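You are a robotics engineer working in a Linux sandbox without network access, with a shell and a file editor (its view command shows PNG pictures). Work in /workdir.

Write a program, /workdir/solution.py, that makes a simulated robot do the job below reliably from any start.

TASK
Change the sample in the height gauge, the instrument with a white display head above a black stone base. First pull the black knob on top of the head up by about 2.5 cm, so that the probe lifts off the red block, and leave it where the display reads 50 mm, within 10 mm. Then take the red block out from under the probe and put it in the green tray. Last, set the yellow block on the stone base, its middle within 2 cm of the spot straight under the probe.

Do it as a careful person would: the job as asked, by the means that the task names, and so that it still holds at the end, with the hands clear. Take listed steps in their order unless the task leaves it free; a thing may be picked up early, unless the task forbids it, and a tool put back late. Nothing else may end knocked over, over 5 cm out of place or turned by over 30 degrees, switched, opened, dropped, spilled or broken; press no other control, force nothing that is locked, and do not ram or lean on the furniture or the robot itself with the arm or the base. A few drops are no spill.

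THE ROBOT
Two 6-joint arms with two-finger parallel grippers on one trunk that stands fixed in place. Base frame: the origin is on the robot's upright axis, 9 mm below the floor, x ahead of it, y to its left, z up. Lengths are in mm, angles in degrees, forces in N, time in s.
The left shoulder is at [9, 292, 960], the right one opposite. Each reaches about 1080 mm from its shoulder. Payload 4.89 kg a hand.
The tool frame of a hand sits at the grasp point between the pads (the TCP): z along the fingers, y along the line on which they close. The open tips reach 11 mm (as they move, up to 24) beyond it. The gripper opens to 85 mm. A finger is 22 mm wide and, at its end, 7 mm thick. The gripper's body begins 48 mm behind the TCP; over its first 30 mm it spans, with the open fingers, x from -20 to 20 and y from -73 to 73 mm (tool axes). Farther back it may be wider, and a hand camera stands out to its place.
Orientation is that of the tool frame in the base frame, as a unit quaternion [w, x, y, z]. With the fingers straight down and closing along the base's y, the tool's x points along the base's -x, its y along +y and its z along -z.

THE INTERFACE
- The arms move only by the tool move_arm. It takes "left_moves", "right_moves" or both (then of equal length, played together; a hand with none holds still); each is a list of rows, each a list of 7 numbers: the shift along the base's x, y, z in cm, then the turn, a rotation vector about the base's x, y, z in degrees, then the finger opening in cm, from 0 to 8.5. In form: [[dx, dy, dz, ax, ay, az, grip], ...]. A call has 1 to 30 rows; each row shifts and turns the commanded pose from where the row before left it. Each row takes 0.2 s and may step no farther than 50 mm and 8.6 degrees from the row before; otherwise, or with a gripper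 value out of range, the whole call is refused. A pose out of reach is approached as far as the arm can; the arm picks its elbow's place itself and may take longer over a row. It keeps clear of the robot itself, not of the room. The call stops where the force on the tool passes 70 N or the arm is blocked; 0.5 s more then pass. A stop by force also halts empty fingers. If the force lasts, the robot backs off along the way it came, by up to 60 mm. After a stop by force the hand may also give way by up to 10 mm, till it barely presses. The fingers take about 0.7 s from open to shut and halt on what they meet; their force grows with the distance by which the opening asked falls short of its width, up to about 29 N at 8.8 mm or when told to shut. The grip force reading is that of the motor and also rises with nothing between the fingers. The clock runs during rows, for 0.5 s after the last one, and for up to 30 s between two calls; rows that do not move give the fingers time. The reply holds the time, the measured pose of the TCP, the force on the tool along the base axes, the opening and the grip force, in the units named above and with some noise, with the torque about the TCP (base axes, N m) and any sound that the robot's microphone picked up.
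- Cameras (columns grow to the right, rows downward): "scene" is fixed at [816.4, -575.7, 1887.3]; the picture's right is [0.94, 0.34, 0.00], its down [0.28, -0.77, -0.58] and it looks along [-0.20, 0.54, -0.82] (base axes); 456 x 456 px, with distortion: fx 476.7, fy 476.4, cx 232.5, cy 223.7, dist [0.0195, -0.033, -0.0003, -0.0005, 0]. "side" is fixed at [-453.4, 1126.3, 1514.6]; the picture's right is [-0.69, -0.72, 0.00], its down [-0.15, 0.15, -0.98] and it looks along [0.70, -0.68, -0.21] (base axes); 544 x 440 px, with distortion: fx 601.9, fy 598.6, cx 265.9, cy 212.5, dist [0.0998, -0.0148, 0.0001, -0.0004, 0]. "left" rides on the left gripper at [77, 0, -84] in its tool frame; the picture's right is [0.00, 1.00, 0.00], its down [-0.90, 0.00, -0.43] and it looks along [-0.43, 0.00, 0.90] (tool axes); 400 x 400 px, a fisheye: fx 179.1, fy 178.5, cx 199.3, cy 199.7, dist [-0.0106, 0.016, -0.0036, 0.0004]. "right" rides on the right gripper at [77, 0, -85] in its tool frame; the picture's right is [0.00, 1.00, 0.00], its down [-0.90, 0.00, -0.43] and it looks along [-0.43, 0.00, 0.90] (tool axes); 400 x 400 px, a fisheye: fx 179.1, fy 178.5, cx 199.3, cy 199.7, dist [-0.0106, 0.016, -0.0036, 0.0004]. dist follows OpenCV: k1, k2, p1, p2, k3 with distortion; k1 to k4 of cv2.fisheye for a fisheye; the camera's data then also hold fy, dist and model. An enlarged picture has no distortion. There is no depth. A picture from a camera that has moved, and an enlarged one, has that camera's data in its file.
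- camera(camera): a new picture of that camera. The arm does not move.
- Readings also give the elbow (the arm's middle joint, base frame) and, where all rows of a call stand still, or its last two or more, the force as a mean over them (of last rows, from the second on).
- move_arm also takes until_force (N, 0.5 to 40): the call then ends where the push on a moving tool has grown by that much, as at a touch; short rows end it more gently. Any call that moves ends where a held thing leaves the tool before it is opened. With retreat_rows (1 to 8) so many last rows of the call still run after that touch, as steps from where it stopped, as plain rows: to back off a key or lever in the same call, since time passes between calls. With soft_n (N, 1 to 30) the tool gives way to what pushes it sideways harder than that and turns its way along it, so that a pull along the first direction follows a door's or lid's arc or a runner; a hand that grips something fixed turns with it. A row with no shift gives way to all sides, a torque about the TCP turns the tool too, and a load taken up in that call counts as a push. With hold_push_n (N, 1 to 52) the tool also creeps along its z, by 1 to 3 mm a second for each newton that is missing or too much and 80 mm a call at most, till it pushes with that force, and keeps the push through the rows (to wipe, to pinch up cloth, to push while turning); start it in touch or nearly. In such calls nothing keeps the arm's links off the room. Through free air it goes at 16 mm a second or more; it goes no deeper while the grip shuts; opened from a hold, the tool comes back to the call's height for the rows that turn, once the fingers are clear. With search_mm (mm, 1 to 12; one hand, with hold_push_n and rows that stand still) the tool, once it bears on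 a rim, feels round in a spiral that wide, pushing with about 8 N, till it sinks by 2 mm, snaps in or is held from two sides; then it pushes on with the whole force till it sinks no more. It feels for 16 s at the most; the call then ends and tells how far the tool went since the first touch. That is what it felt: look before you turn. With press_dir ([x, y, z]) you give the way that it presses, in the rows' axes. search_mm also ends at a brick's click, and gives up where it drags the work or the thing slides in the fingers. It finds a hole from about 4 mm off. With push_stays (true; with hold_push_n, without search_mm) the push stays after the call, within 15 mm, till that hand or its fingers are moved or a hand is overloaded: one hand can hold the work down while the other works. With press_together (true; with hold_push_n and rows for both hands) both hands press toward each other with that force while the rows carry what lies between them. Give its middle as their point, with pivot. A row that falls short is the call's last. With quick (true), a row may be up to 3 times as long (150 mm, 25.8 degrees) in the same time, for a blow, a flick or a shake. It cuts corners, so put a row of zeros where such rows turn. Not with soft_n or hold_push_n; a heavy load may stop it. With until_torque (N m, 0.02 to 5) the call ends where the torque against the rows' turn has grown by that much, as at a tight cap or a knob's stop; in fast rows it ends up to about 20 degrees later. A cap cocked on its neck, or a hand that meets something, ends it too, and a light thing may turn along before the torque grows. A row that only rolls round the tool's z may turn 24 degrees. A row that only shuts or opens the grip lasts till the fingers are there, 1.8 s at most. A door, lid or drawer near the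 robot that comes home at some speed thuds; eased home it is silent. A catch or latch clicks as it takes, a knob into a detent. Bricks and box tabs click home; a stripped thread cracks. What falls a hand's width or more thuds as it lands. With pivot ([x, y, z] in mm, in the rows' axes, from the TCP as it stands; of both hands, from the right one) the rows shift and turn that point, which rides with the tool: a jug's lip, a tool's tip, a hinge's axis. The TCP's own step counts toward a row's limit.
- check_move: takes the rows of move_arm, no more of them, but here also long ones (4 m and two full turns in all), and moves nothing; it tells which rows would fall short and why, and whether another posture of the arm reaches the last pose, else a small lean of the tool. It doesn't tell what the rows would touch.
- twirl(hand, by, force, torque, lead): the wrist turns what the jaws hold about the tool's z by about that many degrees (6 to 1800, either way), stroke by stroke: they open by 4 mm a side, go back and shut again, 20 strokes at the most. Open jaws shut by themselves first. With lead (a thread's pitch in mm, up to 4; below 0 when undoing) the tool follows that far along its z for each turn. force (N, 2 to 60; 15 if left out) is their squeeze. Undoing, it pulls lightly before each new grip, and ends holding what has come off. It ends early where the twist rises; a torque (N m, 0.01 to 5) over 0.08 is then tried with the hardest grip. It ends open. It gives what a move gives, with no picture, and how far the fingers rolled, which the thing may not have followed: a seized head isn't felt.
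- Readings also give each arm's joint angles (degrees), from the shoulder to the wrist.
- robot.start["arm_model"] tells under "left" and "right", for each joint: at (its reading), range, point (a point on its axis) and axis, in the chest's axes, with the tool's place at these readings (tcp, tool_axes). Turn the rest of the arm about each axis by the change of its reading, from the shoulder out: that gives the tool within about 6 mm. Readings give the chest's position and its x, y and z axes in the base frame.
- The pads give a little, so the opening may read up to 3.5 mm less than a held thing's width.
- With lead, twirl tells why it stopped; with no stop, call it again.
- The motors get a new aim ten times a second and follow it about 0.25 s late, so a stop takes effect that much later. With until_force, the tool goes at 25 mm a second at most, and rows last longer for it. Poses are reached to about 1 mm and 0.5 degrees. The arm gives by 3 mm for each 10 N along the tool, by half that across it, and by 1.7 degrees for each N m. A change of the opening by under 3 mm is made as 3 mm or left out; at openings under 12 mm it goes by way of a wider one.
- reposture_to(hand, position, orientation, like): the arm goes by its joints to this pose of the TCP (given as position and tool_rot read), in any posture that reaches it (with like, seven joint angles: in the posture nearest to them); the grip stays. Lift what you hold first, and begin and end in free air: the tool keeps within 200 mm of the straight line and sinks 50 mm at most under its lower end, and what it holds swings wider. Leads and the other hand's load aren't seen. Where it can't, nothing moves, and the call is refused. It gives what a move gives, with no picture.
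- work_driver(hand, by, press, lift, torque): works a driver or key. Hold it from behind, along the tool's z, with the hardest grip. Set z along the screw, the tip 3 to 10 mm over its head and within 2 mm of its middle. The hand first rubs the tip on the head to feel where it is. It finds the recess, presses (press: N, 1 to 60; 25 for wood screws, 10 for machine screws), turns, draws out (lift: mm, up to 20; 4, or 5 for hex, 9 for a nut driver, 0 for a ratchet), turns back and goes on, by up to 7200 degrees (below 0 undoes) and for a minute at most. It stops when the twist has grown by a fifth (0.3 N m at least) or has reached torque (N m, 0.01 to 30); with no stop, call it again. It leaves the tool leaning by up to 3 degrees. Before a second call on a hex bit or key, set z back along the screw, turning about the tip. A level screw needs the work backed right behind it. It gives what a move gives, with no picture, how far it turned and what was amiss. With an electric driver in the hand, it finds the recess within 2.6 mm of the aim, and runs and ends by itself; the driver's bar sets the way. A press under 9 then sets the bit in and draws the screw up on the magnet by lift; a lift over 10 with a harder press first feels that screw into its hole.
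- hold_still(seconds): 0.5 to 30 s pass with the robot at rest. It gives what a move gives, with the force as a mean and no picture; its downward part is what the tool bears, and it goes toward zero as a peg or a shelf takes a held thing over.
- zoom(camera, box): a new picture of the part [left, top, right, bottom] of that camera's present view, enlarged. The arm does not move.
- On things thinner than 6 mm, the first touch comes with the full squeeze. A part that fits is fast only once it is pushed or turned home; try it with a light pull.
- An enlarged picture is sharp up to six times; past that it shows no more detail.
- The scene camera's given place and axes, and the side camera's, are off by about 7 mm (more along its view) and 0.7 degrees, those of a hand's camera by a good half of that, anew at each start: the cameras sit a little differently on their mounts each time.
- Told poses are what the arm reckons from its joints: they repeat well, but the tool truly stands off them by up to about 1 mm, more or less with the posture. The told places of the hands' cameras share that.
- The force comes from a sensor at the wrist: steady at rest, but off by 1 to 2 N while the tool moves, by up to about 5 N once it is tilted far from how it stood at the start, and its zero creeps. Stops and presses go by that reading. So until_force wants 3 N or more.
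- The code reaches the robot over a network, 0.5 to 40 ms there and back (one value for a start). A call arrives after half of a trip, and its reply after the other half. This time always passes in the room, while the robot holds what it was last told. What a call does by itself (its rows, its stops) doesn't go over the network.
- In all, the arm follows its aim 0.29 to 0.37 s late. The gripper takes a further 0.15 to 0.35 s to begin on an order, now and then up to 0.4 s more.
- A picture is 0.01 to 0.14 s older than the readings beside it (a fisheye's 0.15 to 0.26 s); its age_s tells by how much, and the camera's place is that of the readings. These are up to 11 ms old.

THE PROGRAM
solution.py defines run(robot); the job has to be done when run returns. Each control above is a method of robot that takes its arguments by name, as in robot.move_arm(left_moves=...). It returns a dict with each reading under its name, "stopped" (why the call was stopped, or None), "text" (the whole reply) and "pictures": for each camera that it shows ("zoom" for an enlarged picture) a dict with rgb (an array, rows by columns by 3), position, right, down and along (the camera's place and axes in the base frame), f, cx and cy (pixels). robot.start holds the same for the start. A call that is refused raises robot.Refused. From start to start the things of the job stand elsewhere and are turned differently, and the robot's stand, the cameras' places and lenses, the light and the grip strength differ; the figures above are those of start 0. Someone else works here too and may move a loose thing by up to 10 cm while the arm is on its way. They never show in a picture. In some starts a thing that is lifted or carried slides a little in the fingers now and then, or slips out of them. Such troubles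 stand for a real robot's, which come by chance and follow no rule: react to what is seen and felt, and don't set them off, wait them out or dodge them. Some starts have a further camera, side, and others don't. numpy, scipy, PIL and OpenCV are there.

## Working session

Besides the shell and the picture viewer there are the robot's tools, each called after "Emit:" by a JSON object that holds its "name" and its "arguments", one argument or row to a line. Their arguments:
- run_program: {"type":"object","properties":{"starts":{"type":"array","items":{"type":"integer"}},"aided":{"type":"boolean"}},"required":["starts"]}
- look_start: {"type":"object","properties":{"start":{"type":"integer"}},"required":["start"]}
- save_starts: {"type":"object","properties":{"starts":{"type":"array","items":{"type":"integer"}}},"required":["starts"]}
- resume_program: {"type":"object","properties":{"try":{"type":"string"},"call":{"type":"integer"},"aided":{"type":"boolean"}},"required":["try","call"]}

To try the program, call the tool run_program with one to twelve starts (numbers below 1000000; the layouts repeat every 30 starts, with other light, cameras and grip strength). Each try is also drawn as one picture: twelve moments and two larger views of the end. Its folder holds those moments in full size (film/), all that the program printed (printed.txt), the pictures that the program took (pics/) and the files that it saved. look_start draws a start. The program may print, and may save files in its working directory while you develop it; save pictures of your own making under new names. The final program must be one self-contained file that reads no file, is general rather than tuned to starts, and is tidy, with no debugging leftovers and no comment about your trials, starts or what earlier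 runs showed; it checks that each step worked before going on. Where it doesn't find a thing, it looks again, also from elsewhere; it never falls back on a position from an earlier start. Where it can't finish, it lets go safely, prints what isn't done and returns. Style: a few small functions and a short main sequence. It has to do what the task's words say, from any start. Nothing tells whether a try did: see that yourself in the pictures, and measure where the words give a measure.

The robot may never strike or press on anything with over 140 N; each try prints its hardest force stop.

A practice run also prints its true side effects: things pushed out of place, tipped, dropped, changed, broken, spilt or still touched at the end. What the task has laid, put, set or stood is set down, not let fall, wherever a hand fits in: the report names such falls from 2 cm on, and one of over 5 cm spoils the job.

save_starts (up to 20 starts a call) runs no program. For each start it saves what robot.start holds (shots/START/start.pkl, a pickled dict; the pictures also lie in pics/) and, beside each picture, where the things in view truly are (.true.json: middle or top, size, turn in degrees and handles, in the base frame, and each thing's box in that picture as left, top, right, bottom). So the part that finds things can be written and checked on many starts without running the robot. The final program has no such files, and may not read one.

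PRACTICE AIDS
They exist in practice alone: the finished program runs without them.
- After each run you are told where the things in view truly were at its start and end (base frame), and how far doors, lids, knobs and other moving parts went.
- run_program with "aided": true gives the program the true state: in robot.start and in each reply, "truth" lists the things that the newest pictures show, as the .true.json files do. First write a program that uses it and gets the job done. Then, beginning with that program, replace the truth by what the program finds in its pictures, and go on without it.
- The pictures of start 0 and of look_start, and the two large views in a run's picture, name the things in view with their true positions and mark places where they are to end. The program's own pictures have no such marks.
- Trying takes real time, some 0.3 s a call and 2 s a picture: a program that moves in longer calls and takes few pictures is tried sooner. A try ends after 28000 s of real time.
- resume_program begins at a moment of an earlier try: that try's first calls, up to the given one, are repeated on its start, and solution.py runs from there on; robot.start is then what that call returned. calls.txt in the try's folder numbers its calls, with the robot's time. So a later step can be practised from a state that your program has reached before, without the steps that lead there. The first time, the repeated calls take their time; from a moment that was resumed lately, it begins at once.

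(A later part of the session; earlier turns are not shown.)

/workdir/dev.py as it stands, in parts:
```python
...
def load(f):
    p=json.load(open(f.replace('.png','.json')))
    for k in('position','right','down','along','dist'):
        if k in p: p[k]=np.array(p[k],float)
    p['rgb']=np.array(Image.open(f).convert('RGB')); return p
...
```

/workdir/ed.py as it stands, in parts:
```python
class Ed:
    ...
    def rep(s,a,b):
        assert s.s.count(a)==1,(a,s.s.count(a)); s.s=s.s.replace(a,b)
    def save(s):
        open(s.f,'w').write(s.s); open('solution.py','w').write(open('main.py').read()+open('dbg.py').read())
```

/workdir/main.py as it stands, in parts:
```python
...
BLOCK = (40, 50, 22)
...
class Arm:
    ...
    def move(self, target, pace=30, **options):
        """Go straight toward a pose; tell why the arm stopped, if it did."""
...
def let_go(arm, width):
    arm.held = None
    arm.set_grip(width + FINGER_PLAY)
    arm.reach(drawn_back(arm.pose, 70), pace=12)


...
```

```bash
cd /workdir && cat dbg.py ed.py summ.py mkres.py; tail -40 runs/020_start17/log.txt
```

```text
# ======== development log (appended for practice runs only)
import pickle as _pk, time as _tm
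np.set_printoptions(precision=1, suppress=True, linewidth=200)
_LOG=[]; _T={}; _B=[]; _P=[]
def _log(*a): _LOG.append(' '.join(str(x) for x in a))
def _err(name, place, off):
    t=_T.get(name)
    if not t: return ''
    c=t.get('centre',t.get('top')); z=t['foot_top_z'][0] if 'foot_top_z' in t else c[2]
    return 'ERR '+str(np.r_[place[:2]-c[:2],place[2]-z,wrap(place[3]-t['yaw']-off,180)])
class _Spy:
    def __init__(s,r): s.r=r; s.start=r.start; s.Refused=r.Refused; s.n=0
    def __getattr__(s,n):
        f=getattr(s.r,n)
        def g(**k):
            r=f(**k); s.n+=1
            ch=[]
            for t in r.get('truth') or []:
                o=_T.get(t['name']); _T[t['name']]=t
                if o and 'centre' in t and t['name'] in('test block','marked drilling block','finished parts tray') and (o['centre']!=t['centre'] or o['yaw']!=t['yaw']): ch.append(f"   ~ {t['name'][:4]} {t['centre']} {t['yaw']} {t.get('foot_top_z')}")
            if n in('camera','zoom'): _P.append(dict(n=s.n,kind=n,cam=k['camera'],pic=list(r['pictures'].values())[0],T=dict(_T),shift={a.side:a.camera_shift for a in _B[0].arms}.get(k['camera'],np.zeros(3)),gauge=_B[0].gauge,things={c:tuple(v) for c,v in _B[0].things.items()},pose=_B[0].arm and _B[0].arm.pose,held=bool(_B[0].arm and _B[0].arm.held)))
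            if n=='move_arm':
                h='left' if 'left_moves' in k else 'right'
                snd=[l for l in r['text'].split('\n') if 'sound' in l or 'heard' in l or 'short' in l]
                _log(f"#{s.n} t={r['clock']} {h} {len(k[h+'_moves'])}r",{a:b for a,b in k.items() if 'moves' not in a} or '',r[h+'_position'],'F',r[h+'_ft_force'],'o',r[h+'_opening'],'elb',r[h+'_joint angles'][3],(r['stopped'] or ''),snd or '')
            elif n in('camera','zoom'): _log(f"#{s.n} {n} {k['camera']}")
            _LOG.extend(ch)
            return r
        return g
def _wrap(name, after, cls=None):
    f=getattr(cls,name) if cls else globals()[name]
    def g(*a,**k):
        t=_tm.process_time(); r=f(*a,**k); after(r,_tm.process_time()-t,*a); return r
    g.__doc__=f.__doc__
    setattr(cls,name,g) if cls else globals().__setitem__(name,g)
_N={'red':('test block',90),'yellow':('marked drilling block',90),'green':('finished parts tray',0)}
_wrap('spot',lambda r,t,b,c,*a:_log('  spot',c,r,*( [b.things[c].place,b.things[c].size,_err(_N[c][0],b.things[c].place,_N[c][1])] if r else []),f'{t:.1f}s'),Bench)
_wrap('inspect_gauge',lambda r,t,b:_log('  gauge',b.gauge,_err('height gauge anvil',b.gauge,90),'reading',r,70-_T['height gauge probe']['now'] if _T else ''))
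for _n in('find_bench','find_gauge','find_vice','camera_shift','read_display','seen_elsewhere'):
    _wrap(_n,lambda r,t,*a,_n=_n:_log('  '+_n,r,f'{t:.1f}s'))
for _n in('plan_gauge_view','plan_knob','plan_grasp','plan_tray','plan_stone','plan_block_view','plan_free_spot','plan_drag'):
    _wrap(_n,lambda r,t,b,arm,*a,_n=_n:_log('  '+_n,arm.side,round(r[0],1),r[1],f'{t:.1f}s'))
_wrap('__init__',lambda r,t,b,*a:_B.append(b),Bench)
_run=run
_print=print
def print(*a): _log('PRINT',*a); _print(*a)
def run(robot):
    try: _run(_Spy(robot))
    finally: open('log.txt','w').write('\n'.join(_LOG)+'\n'); _pk.dump(_P,open('views.pkl','wb'))
class Ed:
    def __init__(s,f='main.py'): s.f=f; s.s=open(f).read()
    def between(s,a,b,new):
        i=s.s.index(a); j=s.s.index(b,i) if b else len(s.s); s.s=s.s[:i]+new+s.s[j:]
    def rep(s,a,b):
        assert s.s.count(a)==1,(a,s.s.count(a)); s.s=s.s.replace(a,b)
    def save(s):
        open(s.f,'w').write(s.s); open('solution.py','w').write(open('main.py').read()+open('dbg.py').read())
import sys,glob,re
for d in sorted(sum([glob.glob('runs/'+a+'*/log.txt') for a in sys.argv[1:]],[])):
    L=open(d).read().split('\n'); o=[]
    for l in L:
        m=re.search(r'ERR \[(.*?)\]',l)
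        if m:
            e=[float(x) for x in m[1].split()]
            if max(map(abs,e[:3]))>(6 if 'gauge' in l else 12): o.append(l.split()[0 if 'gauge' in l else 1]+str([round(x) for x in e]))
        if 'False' in l and 'spot' in l: o.append('no'+l.split()[1])
        if ' None' in l and ('find_' in l or 'read_' in l): o.append(l.split()[0]+'=None')
        if 'stopped' in l and "'until_force': 4" not in l: o.append(l.split()[0]+':'+l.split('hand): ')[-1][:22])
        if 'short' in l: o.append(l.split()[0]+':short')
        if "'until_force': 4" in l and 'stopped' not in l: o.append(l.split()[0]+':notouch')
        if 'seen_elsewhere True' in l: o.append('ELSE')
    print(d[5:-8],*o)
# python3 mkres.py RUN SIDE [extra code]: solution.py that resumes the job in the middle of that run
import sys,pickle
from main import *
from mc import mk
run_,side=sys.argv[1:3]; n=int(run_.split('start')[1]); b=mk(n)
P=pickle.load(open(f'runs/{run_}/views.pkl','rb')); sh={}
for a in b.arms:
    pics=[p['pic'] for p in P if p['cam']==a.side][:3]
    sh[a.side]=camera_shift(View({**pics[0],'rgb':np.max([p['rgb'] for p in pics],0)}),a.home).round(1).tolist()
S={k:v for k,v in b.robot.start.items() if k not in('pictures','text','truth')}
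open('solution.py','w').write(open('main.py').read()+open('dbg.py').read()+f'''
def _resume(robot):
    now=robot.start; robot.start={S!r}
    bench=Bench(robot)
    for a in bench.arms:
        a.reply=now; a.camera_shift=np.array({sh!r}[a.side]); a.grip=min(85,a.opening)
        if a.side=={side!r}: bench.arm=a
    bench.gauge=np.array({b.gauge.tolist()}); bench.height=bench.gauge[2]-35
    bench.vice={'None' if b.vice is None else 'np.array(%s)'%b.vice.tolist()}
    bench.things={{c:Thing(np.array(p),s) for c,(p,s) in { {c:(t.place.tolist(),t.size) for c,t in b.things.items()}!r}.items()}}
    bench.first_places=[t.place for t in bench.things.values()]
    {sys.argv[3] if len(sys.argv)>3 else 'persist(bench,red_into_tray)'}
_run=_resume
''')
  spot red True [918.7 264.3 891.    0.6] (40, 50, 22) ERR [-0.3 -2.7  0.  -0.4] 0.9s
  plan_tray left -19.1 [951.2 -95.6 887.  -14.9  40. ] 0.8s
  plan_grasp left -12.2 [913.  266.3 918.  -19.4  46. ] 0.1s
  plan_drag left -23.5 [920.3 310.7 928.3 -10.3  55. ] 0.0s
  plan_tray right -12.5 [982.8 -91.4 887.   34.7  26. ] 1.5s
  plan_grasp right -1000 None 0.1s
  plan_drag right -33.5 [918.6 215.7 927.9  18.5  62. ] 0.3s
  plan_grasp left -12.2 [913.  266.3 918.  -19.4  46. ] 0.1s
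  plan_drag left -23.5 [920.3 310.7 928.3 -10.3  55. ] 0.0s
  plan_block_view left -4.1 [ 843.2  290.8 1121.   -19.4   44. ] 0.1s
#23 t=129.4 left 2r  [843.3, 291.0, 1121.0] F [-0.4, -0.4, -2.2] o 85.2 elb 85.3  
#25 camera left
  spot green True [ 984.  -103.1  856.   -12.7] (179, 140, 40) ERR [-2.  -2.1  0.   0.3] 0.1s
  spot red True [918.4 264.1 891.    1.2] (40, 50, 22) ERR [-0.6 -2.9  0.   0.2] 0.6s
  plan_grasp left -12.4 [912.7 266.  918.  -18.8  46. ] 0.1s
  plan_drag left -23.5 [920.1 310.5 928.3 -10.3  55. ] 0.0s
#26 t=133.6 left 7r  [843.5, 291.0, 1121.1] F [-0.5, -0.7, -2.4] o 81.2 elb 85.2  
#27 t=134.8 left 3r  [857.9, 285.5, 1040.8] F [-0.8, -0.6, -2.4] o 81.2 elb 89.1  
#28 t=136.1 left 3r  [871.9, 279.7, 959.7] F [-0.9, -0.6, -2.5] o 81.2 elb 90.7  
#29 t=139.2 left 2r {'until_force': 6} [912.6, 266.1, 917.3] F [-1.3, -0.4, -2.5] o 81.2 elb 83.0  
#31 camera left
  seen_elsewhere False 0.1s
#32 t=142.9 left 7r  [912.5, 266.2, 917.7] F [-1.1, -0.6, -2.6] o 59.2 elb 83.0  
   ~ test [918.0, 265.0, 902.0] -92.0 [891.0, 913.0]
#33 t=143.9 left 2r  [902.4, 269.4, 928.1] F [-0.1, -0.9, -3.4] o 59.2 elb 85.0  
   ~ test [908.0, 268.0, 912.0] -93.0 [901.0, 924.0]
#34 t=146.0 left 7r  [855.9, 286.2, 937.6] F [-0.5, -1.2, -2.6] o 59.2 elb 94.7  
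   ~ test [861.0, 285.0, 922.0] -92.0 [911.0, 933.0]
  plan_tray left -19.2 [951.  -95.3 887.  -14.9  40. ] 0.8s
  plan_tray left -19.2 [951.  -95.3 887.  -14.9  40. ] 0.8s
#35 t=149.0 left 4r  [856.5, 215.8, 937.3] F [-1.1, -0.2, -2.3] o 59.2 elb 91.9  
   ~ test [862.0, 214.0, 922.0] -92.0 [911.0, 933.0]
#36 t=153.3 left 17r  [951.8, -95.7, 940.7] F [-0.7, -0.6, -2.4] o 50.4 elb 23.9  
   ~ test [954.0, -96.0, 918.0] -107.0 [906.0, 930.0]
PRINT Trying again: the block slipped out of the fingers
#38 camera left
  spot green True [ 988.6 -102.5  856.   -13.8] (179, 140, 40) ERR [ 2.6 -1.5  0.  -0.8] 0.1s
  spot red False 0.3s
#39 camera scene
  spot red True [943.  -87.3 860.  -19.9] (40, 50, 22) ERR [-11.    8.7 -46.   -2.9] 0.9s
```

```bash
cd /workdir && grep -h -B3 "slipped out" runs/*/log.txt | grep "^#" | cut -c1-260 | tail -40; echo; head -20 runs/020_start17/log.txt | cut -c1-250
```

```text
#86 t=129.9 right 19r  [654.3, -10.3, 941.6] F [-0.7, 1.9, 1.6] o 4.5 elb 108.2 stopped in row 4 (right hand): the held thing left the tool; the commanded pose is now the 
#90 t=116.2 right 11r  [784.3, 84.3, 922.0] F [1.0, -1.3, -1.8] o 25.2 elb 75.5 stopped in row 8 (right hand): the held thing left the tool; the commanded pose is now the measured one 
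#69 t=89.4 left 16r  [851.0, 164.5, 930.3] F [-1.0, 1.6, 0.5] o 0.0 elb 85.7 stopped in row 6 (left hand): the held thing left the tool; the commanded pose is now the measured one 
#107 t=150.8 left 6r  [663.1, 107.7, 928.1] F [-0.5, 1.5, 0.2] o 0.4 elb 100.6 stopped in row 6 (left hand): the held thing left the tool; the commanded pose is now the measured one 
#74 t=101.6 right 24r  [893.5, 72.8, 940.6] F [-0.4, 1.8, 1.1] o 28.5 elb 51.9 stopped in row 17 (right hand): the held thing left the tool; the commanded pose is now the measured one 
#36 t=153.3 left 17r  [951.8, -95.7, 940.7] F [-0.7, -0.6, -2.4] o 50.4 elb 23.9  

#2 camera left
  spot green False 0.0s
  spot red False 0.1s
#3 camera scene
  spot red True [954.8 239.9 891.  -95.3] (40, 50, 22) ERR [ -3.2 -12.1   0.   83.7] 0.9s
  plan_tray left -19.0 [952.9 -93.1 887.  -14.7  40. ] 0.7s
  plan_grasp left -1000 None 0.3s
  plan_drag left -23.8 [973.  282.7 928.3 -31.4  55. ] 0.0s
  plan_tray right -12.5 [984.6 -88.9 887.   34.8  26. ] 1.4s
  plan_grasp right -1000 None 0.1s
  plan_drag right -1000 None 0.2s
  plan_grasp left -1000 None 0.3s
  plan_drag left -23.8 [973.  282.7 928.3 -31.4  55. ] 0.0s
  plan_block_view left -4.7 [ 886.5  281.5 1121.   -31.4   44. ] 0.4s
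#4 t=93.2 left 4r  [842.8, 211.2, 989.3] F [-0.5, -0.6, -3.0] o 72.4 elb 88.7  
PRINT Trying again: the left hand didn't get there: None
#6 camera left
  spot green True [ 985.4 -103.5  856.   -13.6] (179, 140, 40) ERR [-0.6 -2.5  0.  -0.6] 0.1s
  spot red True [954.2 250.1 891.   -1.4] (40, 50, 22) ERR [-3.8 -1.9  0.  -2.4] 0.6s
  plan_tray left -18.7 [952.4 -95.3 887.  -14.9  40. ] 0.8s
```

```bash
cd /workdir && ls runs/020_start17; sed -n 60,80p runs/020_start17/calls.txt | cut -c1-400; grep -n -A3 "^#6[4-8] " runs/012_start17/log.txt | cut -c1-220; grep -h -A8 "o 25.2\|o 28.5" runs/*/log.txt | cut -c1-200 | head -40
```

```text
calls.txt
film
film.png
log.txt
pics
printed.txt
solution.py
views.pkl
60 69.7 s camera
61 73.0 s move_arm
62 74.3 s move_arm
63 75.8 s move_arm
64 78.9 s move_arm
65 79.9 s hold_still
66 79.9 s camera
67 82.8 s move_arm
68 86.5 s move_arm
69 87.5 s hold_still
70 87.5 s camera
71 87.6 s camera
72 93.2 s move_arm
73 94.2 s hold_still
74 94.2 s camera
75 99.9 s move_arm
76 101.2 s move_arm
77 102.2 s hold_still
78 102.2 s camera
79 105.5 s move_arm
80 106.8 s move_arm
86:#64 t=78.9 left 2r {'until_force': 8} [913.1, 211.3, 909.9] F [-1.6, -0.5, -0.8] o 72.4 elb 77.2  
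87-   ~ test [958.0, 252.0, 902.0] -89.0 [891.0, 913.0]
88:#66 camera left
89-  seen_elsewhere False 0.1s
90:#67 t=82.8 left 7r  [912.7, 213.3, 916.0] F [-4.1, 4.3, 9.0] o 0.0 elb 77.3  
91:#68 t=86.5 left 7r  [912.5, 213.2, 915.8] F [-1.1, -1.1, -3.0] o 72.8 elb 77.4  
92-#69 t=88.4 left 6r  [865.8, 209.7, 960.8] F [-0.7, -0.9, -2.8] o 72.4 elb 85.4  
93-PRINT Trying again: the left hand didn't get there: None
94-#71 camera left
#90 t=116.2 right 11r  [784.3, 84.3, 922.0] F [1.0, -1.3, -1.8] o 25.2 elb 75.5 stopped in row 8 (right hand): the held thing left the tool; the commanded pose is now the measured one 
   ~ mark [790.0, 39.0, 852.0] 126.0 [841.0, 863.0]
PRINT Trying again: the block slipped out of the fingers
#92 camera right
  spot yellow True [789.3  39.  841.   35.5] (40, 50, 22) ERR [-0.7 -0.   0.  -0.5] 0.3s
  plan_grasp left 13.8 [781.7  33.5 868.   35.5  42. ] 0.0s
  plan_stone left 16.0 [844.4 161.3 903.    2.8  42. ] 0.0s
  plan_grasp right 14.9 [781.7  33.5 868.   35.5  42. ] 0.0s
  plan_stone right 16.0 [844.4 161.3 903.    2.8  42. ] 0.0s
--
#74 t=101.6 right 24r  [893.5, 72.8, 940.6] F [-0.4, 1.8, 1.1] o 28.5 elb 51.9 stopped in row 17 (right hand): the held thing left the tool; the commanded pose is now the measured one 
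   ~ test [856.0, 102.0, 871.0] -130.0 [860.0, 882.0]
PRINT Trying again: the block slipped out of the fingers
#76 camera right
  spot green True [1022.7  -20.5  860.2  -50.6] (179, 140, 40) ERR [ 2.7 -2.5  0.2  2.4] 0.1s
  spot red True [855.2 101.1 860.2 139.8] (40, 50, 22) ERR [-0.8 -0.9  0.2 -0.2] 0.5s
  plan_grasp left -4.5 [848.7  93.4 887.2  49.8  46. ] 0.1s
  plan_tray left -1000 None 0.7s
  plan_grasp right -7.1 [849.4  94.2 887.2  49.8  40. ] 0.1s
```

```bash
cd /workdir && python3 - <<'E'
from ed import Ed
e=Ed()
e.rep('''        stopped = self.move(target, pace, **options)
        if self.held and abs(self.opening - self.held.width) > 6:
''','''        stopped = self.move(target, pace, **options)
        if stopped:
            self.reply = self.robot.hold_still(seconds=1)
        if self.held and self.opening < min(BLOCK) - 5:
''')
e.rep("arm.held = hold._replace(width=arm.opening)","arm.held = hold")
e.rep("let_go(arm, arm.held.width)","let_go(arm, arm.opening)")
e.save()
E
```

```text
(no output)
```

Emit:
{"name": "run_program", "arguments": {
  "starts": [21,24,25,26,27,28,29,52,53],
  "aided": true
}}

```text
start 21: the program ran to its end; ended at 85 s after 56 calls; force stops 0; side effects: none; picture: runs/021_start21/film.png
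truly, at the start (base frame, mm): height gauge probe middle [750.0, -391.0, 1070.0], slid to 46.4 (shut 0.0, open 70.0); test block middle [750.0, -391.0, 903.0], turned -133.0 degrees; finished parts tray middle [564.0, -839.0, 877.0], turned 123.0 degrees; marked drilling block middle [529.0, -533.0, 868.0], turned 32.0 degrees; height gauge anvil top [750.0, -391.0, 892.0], turned -133.0 degrees
truly, at the end (base frame, mm): height gauge probe middle [750.0, -391.0, 1070.0], slid to 46.4 (shut 0.0, open 70.0); test block middle [750.0, -391.0, 903.0], turned -133.0 degrees; finished parts tray middle [564.0, -839.0, 877.0], turned 123.0 degrees; marked drilling block middle [529.0, -533.0, 868.0], turned 32.0 degrees; height gauge anvil top [750.0, -391.0, 892.0], turned -133.0 degrees
truly, parts that move: height gauge probe slides from 0 (shut) to 70 (open) mm: 46.4 at the start, 46.4 to 46.4 on the way, 46.4 at the end; height gauge zero button slides from 0 (shut) to 3 (open) mm: -0 at the start, -0 to -0 on the way, -0 at the end
Not done: raising the probe to 50 mm; putting the red block in the tray; setting the yellow block under the probe (the gauge, the red block and the tray aren't all to be seen)

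start 24: the program ran to its end; ended at 225 s after 150 calls; force stops 0; side effects: none; picture: runs/021_start24/film.png
truly, at the start (base frame, mm): height gauge probe middle [763.0, 155.0, 1073.0], slid to 46.4 (shut 0.0, open 70.0); test block middle [763.0, 155.0, 906.0], turned -86.0 degrees; finished parts tray middle [945.0, -37.0, 880.0], turned 63.0 degrees; marked drilling block middle [657.0, -98.0, 871.0], turned -14.0 degrees; height gauge anvil top [763.0, 155.0, 895.0], turned -86.0 degrees
truly, at the end (base frame, mm): height gauge probe middle [763.0, 155.0, 1099.0], slid to 20.4 (shut 0.0, open 70.0); test block middle [963.0, -45.0, 875.0], turned -113.0 degrees; finished parts tray middle [945.0, -37.0, 880.0], turned 63.0 degrees; marked drilling block middle [762.0, 155.0, 906.0], turned 5.0 degrees; height gauge anvil top [763.0, 155.0, 895.0], turned -86.0 degrees
truly, parts that move: height gauge probe slides from 0 (shut) to 70 (open) mm: 46.4 at the start, 20.2 to 46.5 on the way, 20.4 at the end; height gauge zero button slides from 0 (shut) to 3 (open) mm: -0 at the start, -0 to -0 on the way, -0 at the end; test bars drawer slides from 0 (shut) to 340 (open) mm: 0 at the start, 0 to 0 on the way, 0 at the end; bend tester lever turns from 0 (shut) to 70 (open) degrees: -0 at the start, -0 to -0 on the way, -0 at the end; bend tester zero button slides from 0 (shut) to 3 (open) mm: -0 at the start, -0 to -0 on the way, -0 at the end; bend tester ram slides from 0 (shut) to 50 (open) mm: -0 at the start, -0 to -0 on the way, -0 at the end; bench vice jaw slides from 0 (shut) to 45 (open) mm: 0 at the start, 0 to 0 on the way, 0 at the end; bench vice handle turns from 0 (shut) to 360 (open) degrees: 0 at the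 start, 0 to 0 on the way, 0 at the end
Trying again: the red block wasn't between the fingers
The sample is changed.

start 25: the program ran to its end; ended at 160 s after 111 calls; force stops 0; side effects: none; picture: runs/021_start25/film.png
truly, at the start (base frame, mm): height gauge probe middle [806.0, 194.0, 1054.0], slid to 46.4 (shut 0.0, open 70.0); test block middle [806.0, 194.0, 886.0], turned -86.0 degrees; finished parts tray middle [1034.0, -184.0, 860.0], turned 32.0 degrees; marked drilling block middle [723.0, -63.0, 851.0], turned -54.0 degrees; height gauge anvil top [806.0, 194.0, 875.0], turned -86.0 degrees
truly, at the end (base frame, mm): height gauge probe middle [806.0, 194.0, 1079.0], slid to 20.8 (shut 0.0, open 70.0); test block middle [1047.0, -203.0, 855.0], turned -122.0 degrees; finished parts tray middle [1034.0, -184.0, 860.0], turned 32.0 degrees; marked drilling block middle [806.0, 193.0, 886.0], turned -86.0 degrees; height gauge anvil top [806.0, 194.0, 875.0], turned -86.0 degrees
truly, parts that move: height gauge probe slides from 0 (shut) to 70 (open) mm: 46.4 at the start, 20.7 to 46.5 on the way, 20.8 at the end; bend tester lever turns from 0 (shut) to 70 (open) degrees: -0 at the start, -0 to -0 on the way, -0 at the end; test bars drawer slides from 0 (shut) to 340 (open) mm: 0 at the start, 0 to 0 on the way, 0 at the end; bend tester ram slides from 0 (shut) to 50 (open) mm: -0 at the start, -0 to -0 on the way, -0 at the end; height gauge zero button slides from 0 (shut) to 3 (open) mm: -0 at the start, -0 to -0 on the way, -0 at the end; bend tester zero button slides from 0 (shut) to 3 (open) mm: -0 at the start, -0 to -0 on the way, -0 at the end; bench vice jaw slides from 0 (shut) to 45 (open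) mm: 0 at the start, 0 to 0 on the way, 0 at the end; nozzles drawer slides from 0 (shut) to 340 (open) mm: 0 at the start, 0 to 0 on the way, 0 at the end
The sample is changed.

start 26: the program ran to its end; ended at 181 s after 121 calls; force stops 0; side effects: none; picture: runs/021_start26/film.png
truly, at the start (base frame, mm): height gauge probe middle [776.0, -203.0, 1060.0], slid to 46.4 (shut 0.0, open 70.0); test block middle [776.0, -203.0, 892.0], turned -129.0 degrees; finished parts tray middle [791.0, -670.0, 866.0], turned 2.0 degrees; marked drilling block middle [570.0, -329.0, 857.0], turned 159.0 degrees; height gauge anvil top [776.0, -203.0, 881.0], turned -129.0 degrees
truly, at the end (base frame, mm): height gauge probe middle [776.0, -203.0, 1086.0], slid to 20.6 (shut 0.0, open 70.0); test block middle [791.0, -691.0, 861.0], turned 174.0 degrees; finished parts tray middle [791.0, -670.0, 866.0], turned 2.0 degrees; marked drilling block middle [776.0, -203.0, 892.0], turned 140.0 degrees; height gauge anvil top [776.0, -203.0, 881.0], turned -129.0 degrees
truly, parts that move: height gauge probe slides from 0 (shut) to 70 (open) mm: 46.4 at the start, 20.5 to 46.5 on the way, 20.6 at the end; height gauge zero button slides from 0 (shut) to 3 (open) mm: -0 at the start, -0 to -0 on the way, -0 at the end; test bars drawer slides from 0 (shut) to 340 (open) mm: 0 at the start, 0 to 0 on the way, 0 at the end; bend tester lever turns from 0 (shut) to 70 (open) degrees: -0 at the start, -0 to -0 on the way, -0 at the end; bench vice jaw slides from 0 (shut) to 45 (open) mm: 0 at the start, 0 to 0 on the way, 0 at the end; nozzles drawer slides from 0 (shut) to 340 (open) mm: 0 at the start, 0 to 0 on the way, 0 at the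 end; bench vice handle turns from 0 (shut) to 360 (open) degrees: 0 at the start, 0 to 0 on the way, 0 at the end
The sample is changed.

start 27: the program ran to its end; ended at 222 s after 147 calls; force stops 0; side effects: none; picture: runs/021_start27/film.png
truly, at the start (base frame, mm): height gauge probe middle [732.0, -588.0, 1058.0], slid to 46.4 (shut 0.0, open 70.0); test block middle [732.0, -588.0, 890.0], turned -142.0 degrees; finished parts tray middle [600.0, -1034.0, 864.0], turned -131.0 degrees; marked drilling block middle [477.0, -690.0, 855.0], turned -20.0 degrees; height gauge anvil top [732.0, -588.0, 879.0], turned -142.0 degrees
truly, at the end (base frame, mm): height gauge probe middle [732.0, -588.0, 1084.0], slid to 20.9 (shut 0.0, open 70.0); test block middle [603.0, -1038.0, 859.0], turned 131.0 degrees; finished parts tray middle [600.0, -1034.0, 864.0], turned -131.0 degrees; marked drilling block middle [732.0, -588.0, 890.0], turned 37.0 degrees; height gauge anvil top [732.0, -588.0, 879.0], turned -142.0 degrees
truly, parts that move: height gauge probe slides from 0 (shut) to 70 (open) mm: 46.4 at the start, 20.8 to 46.5 on the way, 20.9 at the end; height gauge zero button slides from 0 (shut) to 3 (open) mm: -0 at the start, -0 to -0 on the way, -0 at the end; test bars drawer slides from 0 (shut) to 340 (open) mm: 0 at the start, 0 to 0 on the way, 0 at the end; bend tester lever turns from 0 (shut) to 70 (open) degrees: -0 at the start, -0 to -0 on the way, -0 at the end; bend tester zero button slides from 0 (shut) to 3 (open) mm: -0 at the start, -0 to -0 on the way, -0 at the end; bend tester ram slides from 0 (shut) to 50 (open) mm: -0 at the start, -0 to -0 on the way, -0 at the end; bench vice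 jaw slides from 0 (shut) to 45 (open) mm: 0 at the start, 0 to 0 on the way, 0 at the end; nozzles drawer slides from 0 (shut) to 340 (open) mm: 0 at the start, 0 to 0 on the way, 0 at the end
Trying again: the red block wasn't between the fingers
The sample is changed.

start 28: the program ran to its end; ended at 204 s after 140 calls; force stops 0; side effects: none; picture: runs/021_start28/film.png
truly, at the start (base frame, mm): height gauge probe middle [779.0, -389.0, 1059.0], slid to 46.4 (shut 0.0, open 70.0); test block middle [779.0, -389.0, 892.0], turned -129.0 degrees; finished parts tray middle [451.0, -644.0, 866.0], turned 50.0 degrees; marked drilling block middle [615.0, -389.0, 857.0], turned 101.0 degrees; height gauge anvil top [779.0, -389.0, 881.0], turned -129.0 degrees
truly, at the end (base frame, mm): height gauge probe middle [779.0, -389.0, 1085.0], slid to 20.4 (shut 0.0, open 70.0); test block middle [466.0, -655.0, 861.0], turned -135.0 degrees; finished parts tray middle [451.0, -644.0, 866.0], turned 50.0 degrees; marked drilling block middle [779.0, -389.0, 892.0], turned 140.0 degrees; height gauge anvil top [779.0, -389.0, 881.0], turned -129.0 degrees
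truly, parts that move: height gauge probe slides from 0 (shut) to 70 (open) mm: 46.4 at the start, 20.1 to 46.4 on the way, 20.4 at the end; height gauge zero button slides from 0 (shut) to 3 (open) mm: -0 at the start, -0 to -0 on the way, -0 at the end; bend tester lever turns from 0 (shut) to 70 (open) degrees: -0 at the start, -0 to -0 on the way, -0 at the end; test bars drawer slides from 0 (shut) to 340 (open) mm: 0 at the start, 0 to 0 on the way, 0 at the end; bend tester zero button slides from 0 (shut) to 3 (open) mm: -0 at the start, -0 to -0 on the way, -0 at the end; bend tester ram slides from 0 (shut) to 50 (open) mm: -0 at the start, -0 to -0 on the way, -0 at the end; bench vice jaw slides from 0 (shut) to 45 (open) mm: 0 at the start, 0 to 0 on the way, 0 at the end; bench vice handle turns from 0 (shut) to 360 (open) degrees: 0 at the start, 0 to 0 on the way, 0 at the end
Trying again: the red block wasn't between the fingers
The sample is changed.

start 29: the program ran to its end; ended at 172 s after 114 calls; force stops 0; side effects: none; picture: runs/021_start29/film.png
truly, at the start (base frame, mm): height gauge probe middle [745.0, -385.0, 1069.0], slid to 46.4 (shut 0.0, open 70.0); test block middle [745.0, -385.0, 901.0], turned -129.0 degrees; finished parts tray middle [757.0, -834.0, 875.0], turned 8.0 degrees; marked drilling block middle [617.0, -459.0, 866.0], turned 64.0 degrees; height gauge anvil top [745.0, -385.0, 890.0], turned -129.0 degrees
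truly, at the end (base frame, mm): height gauge probe middle [745.0, -385.0, 1095.0], slid to 20.6 (shut 0.0, open 70.0); test block middle [759.0, -856.0, 870.0], turned -167.0 degrees; finished parts tray middle [757.0, -834.0, 875.0], turned 8.0 degrees; marked drilling block middle [743.0, -385.0, 901.0], turned 51.0 degrees; height gauge anvil top [745.0, -385.0, 890.0], turned -129.0 degrees
truly, parts that move: height gauge probe slides from 0 (shut) to 70 (open) mm: 46.4 at the start, 20.5 to 46.5 on the way, 20.6 at the end; height gauge zero button slides from 0 (shut) to 3 (open) mm: -0 at the start, -0 to -0 on the way, -0 at the end; test bars drawer slides from 0 (shut) to 340 (open) mm: 0 at the start, 0 to 0 on the way, 0 at the end; bend tester lever turns from 0 (shut) to 70 (open) degrees: -0 at the start, -0 to -0 on the way, -0 at the end; bench vice jaw slides from 0 (shut) to 45 (open) mm: 0 at the start, 0 to 0 on the way, 0 at the end; nozzles drawer slides from 0 (shut) to 340 (open) mm: 0 at the start, 0 to 0 on the way, 0 at the end; bench vice handle turns from 0 (shut) to 360 (open) degrees: 0 at the start, 0 to 0 on the way, 0 at the end
The sample is changed.

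start 52: the program ran to its end; ended at 176 s after 116 calls; force stops 0; side effects: none; picture: runs/021_start52/film.png
truly, at the start (base frame, mm): height gauge probe middle [886.0, 244.0, 1068.0], slid to 46.4 (shut 0.0, open 70.0); test block middle [886.0, 244.0, 901.0], turned -88.0 degrees; finished parts tray middle [893.0, -177.0, 875.0], turned -72.0 degrees; marked drilling block middle [737.0, 7.0, 866.0], turned 167.0 degrees; height gauge anvil top [886.0, 244.0, 890.0], turned -88.0 degrees
truly, at the end (base frame, mm): height gauge probe middle [886.0, 244.0, 1094.0], slid to 20.8 (shut 0.0, open 70.0); test block middle [916.0, -172.0, 870.0], turned -94.0 degrees; finished parts tray middle [893.0, -177.0, 875.0], turned -72.0 degrees; marked drilling block middle [886.0, 244.0, 901.0], turned -178.0 degrees; height gauge anvil top [886.0, 244.0, 890.0], turned -88.0 degrees
truly, parts that move: height gauge probe slides from 0 (shut) to 70 (open) mm: 46.4 at the start, 20.7 to 46.4 on the way, 20.8 at the end; bend tester lever turns from 0 (shut) to 70 (open) degrees: -0 at the start, -0 to -0 on the way, -0 at the end; bend tester zero button slides from 0 (shut) to 3 (open) mm: -0 at the start, -0 to -0 on the way, -0 at the end; bend tester ram slides from 0 (shut) to 50 (open) mm: -0 at the start, -0 to -0 on the way, -0 at the end; test bars drawer slides from 0 (shut) to 340 (open) mm: 0 at the start, 0 to 0 on the way, 0 at the end; height gauge zero button slides from 0 (shut) to 3 (open) mm: -0 at the start, -0 to -0 on the way, -0 at the end; bench vice jaw slides from 0 (shut) to 45 (open) mm: 0 at the start, 0 to 0 on the way, 0 at the end; bench vice handle turns from 0 (shut) to 360 (open) degrees: 0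 at the start, 0 to 0 on the way, 0 at the end
The sample is changed.

start 53: the program ran to its end; ended at 86 s after 55 calls; force stops 0; side effects: none; picture: runs/021_start53/film.png
truly, at the start (base frame, mm): height gauge probe middle [840.0, -120.0, 1067.0], slid to 46.4 (shut 0.0, open 70.0); test block middle [840.0, -120.0, 899.0], turned -89.0 degrees; finished parts tray middle [999.0, -516.0, 873.0], turned 83.0 degrees; marked drilling block middle [814.0, -298.0, 864.0], turned 34.0 degrees; height gauge anvil top [840.0, -120.0, 888.0], turned -89.0 degrees
truly, at the end (base frame, mm): height gauge probe middle [840.0, -120.0, 1067.0], slid to 46.4 (shut 0.0, open 70.0); test block middle [840.0, -120.0, 899.0], turned -89.0 degrees; finished parts tray middle [999.0, -516.0, 873.0], turned 83.0 degrees; marked drilling block middle [814.0, -298.0, 864.0], turned 34.0 degrees; height gauge anvil top [840.0, -120.0, 888.0], turned -89.0 degrees
truly, parts that move: height gauge probe slides from 0 (shut) to 70 (open) mm: 46.4 at the start, 46.4 to 46.4 on the way, 46.4 at the end
Not done: raising the probe to 50 mm; putting the red block in the tray; setting the yellow block under the probe (the gauge, the red block and the tray aren't all to be seen)
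```

```bash
cd /workdir && python3 summ.py 021; for s in 21 53; do grep "find_\|camera" runs/021_start$s/log.txt | cut -c1-150; done; python3 - <<'E'
import pickle,numpy as np,cv2
for s in (21,53):
    P=pickle.load(open(f'/workdir/runs/021_start{s}/views.pkl','rb'))
    ims=[cv2.resize(p['pic']['rgb'],(500,500)) for p in P[6:15]]
    while len(ims)<9: ims.append(ims[0]*0)
    cv2.imwrite(f'/tmp/s{s}.png',np.vstack([np.hstack(ims[i:i+3]) for i in (0,3,6)])[...,::-1])
E
```

```text
021_start21 find_bench=None find_bench=None find_bench=None find_bench=None
021_start24 noyellow yellow[-7, -17, 1, 3] nogreen nogreen #81:the force on the tool  nogreen noyellow yellow[-7, -17, 1, 3]
021_start25 noyellow
021_start26 nogreen noyellow yellow[14, 2, 0, 2] nogreen nogreen nogreen
021_start27 find_bench=None find_bench=None nogreen nogreen noyellow yellow[12, 22, 1, -2] nogreen nogreen
021_start28 nogreen nogreen nogreen nogreen nogreen nogreen #66:the force on the tool  nogreen nogreen #79:the force on the tool  nogreen noyellow nogreen nogreen nogreen nogreen
021_start29 noyellow noyellow nogreen red[2, -12, -1, 36]
021_start52 noyellow nogreen noyellow noyellow
021_start53 find_bench=None find_bench=None find_bench=None find_bench=None
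#2 camera left
#5 camera left
#8 camera left
  camera_shift [-1.9 -0.4  5.2] 0.2s
#11 camera right
#14 camera right
#17 camera right
  camera_shift [1.9 1.1 1.9] 0.3s
#19 camera scene
#22 camera left
#26 camera right
  find_bench None 1.4s
#31 camera left
#35 camera right
  find_bench None 2.0s
#39 camera left
#44 camera right
  find_bench None 2.2s
#49 camera left
#54 camera right
  find_bench None 2.9s
#2 camera left
#5 camera left
#8 camera left
  camera_shift [ 0.7 -4.1  4.8] 0.4s
#11 camera right
#14 camera right
#17 camera right
  camera_shift [ 1.1  2.3 -3. ] 0.4s
#19 camera scene
#22 camera left
#26 camera right
  find_bench None 1.3s
#31 camera left
#37 camera right
  find_bench None 2.2s
#41 camera left
#45 camera right
  find_bench None 2.8s
#49 camera left
#54 camera right
  find_bench None 3.5s
```

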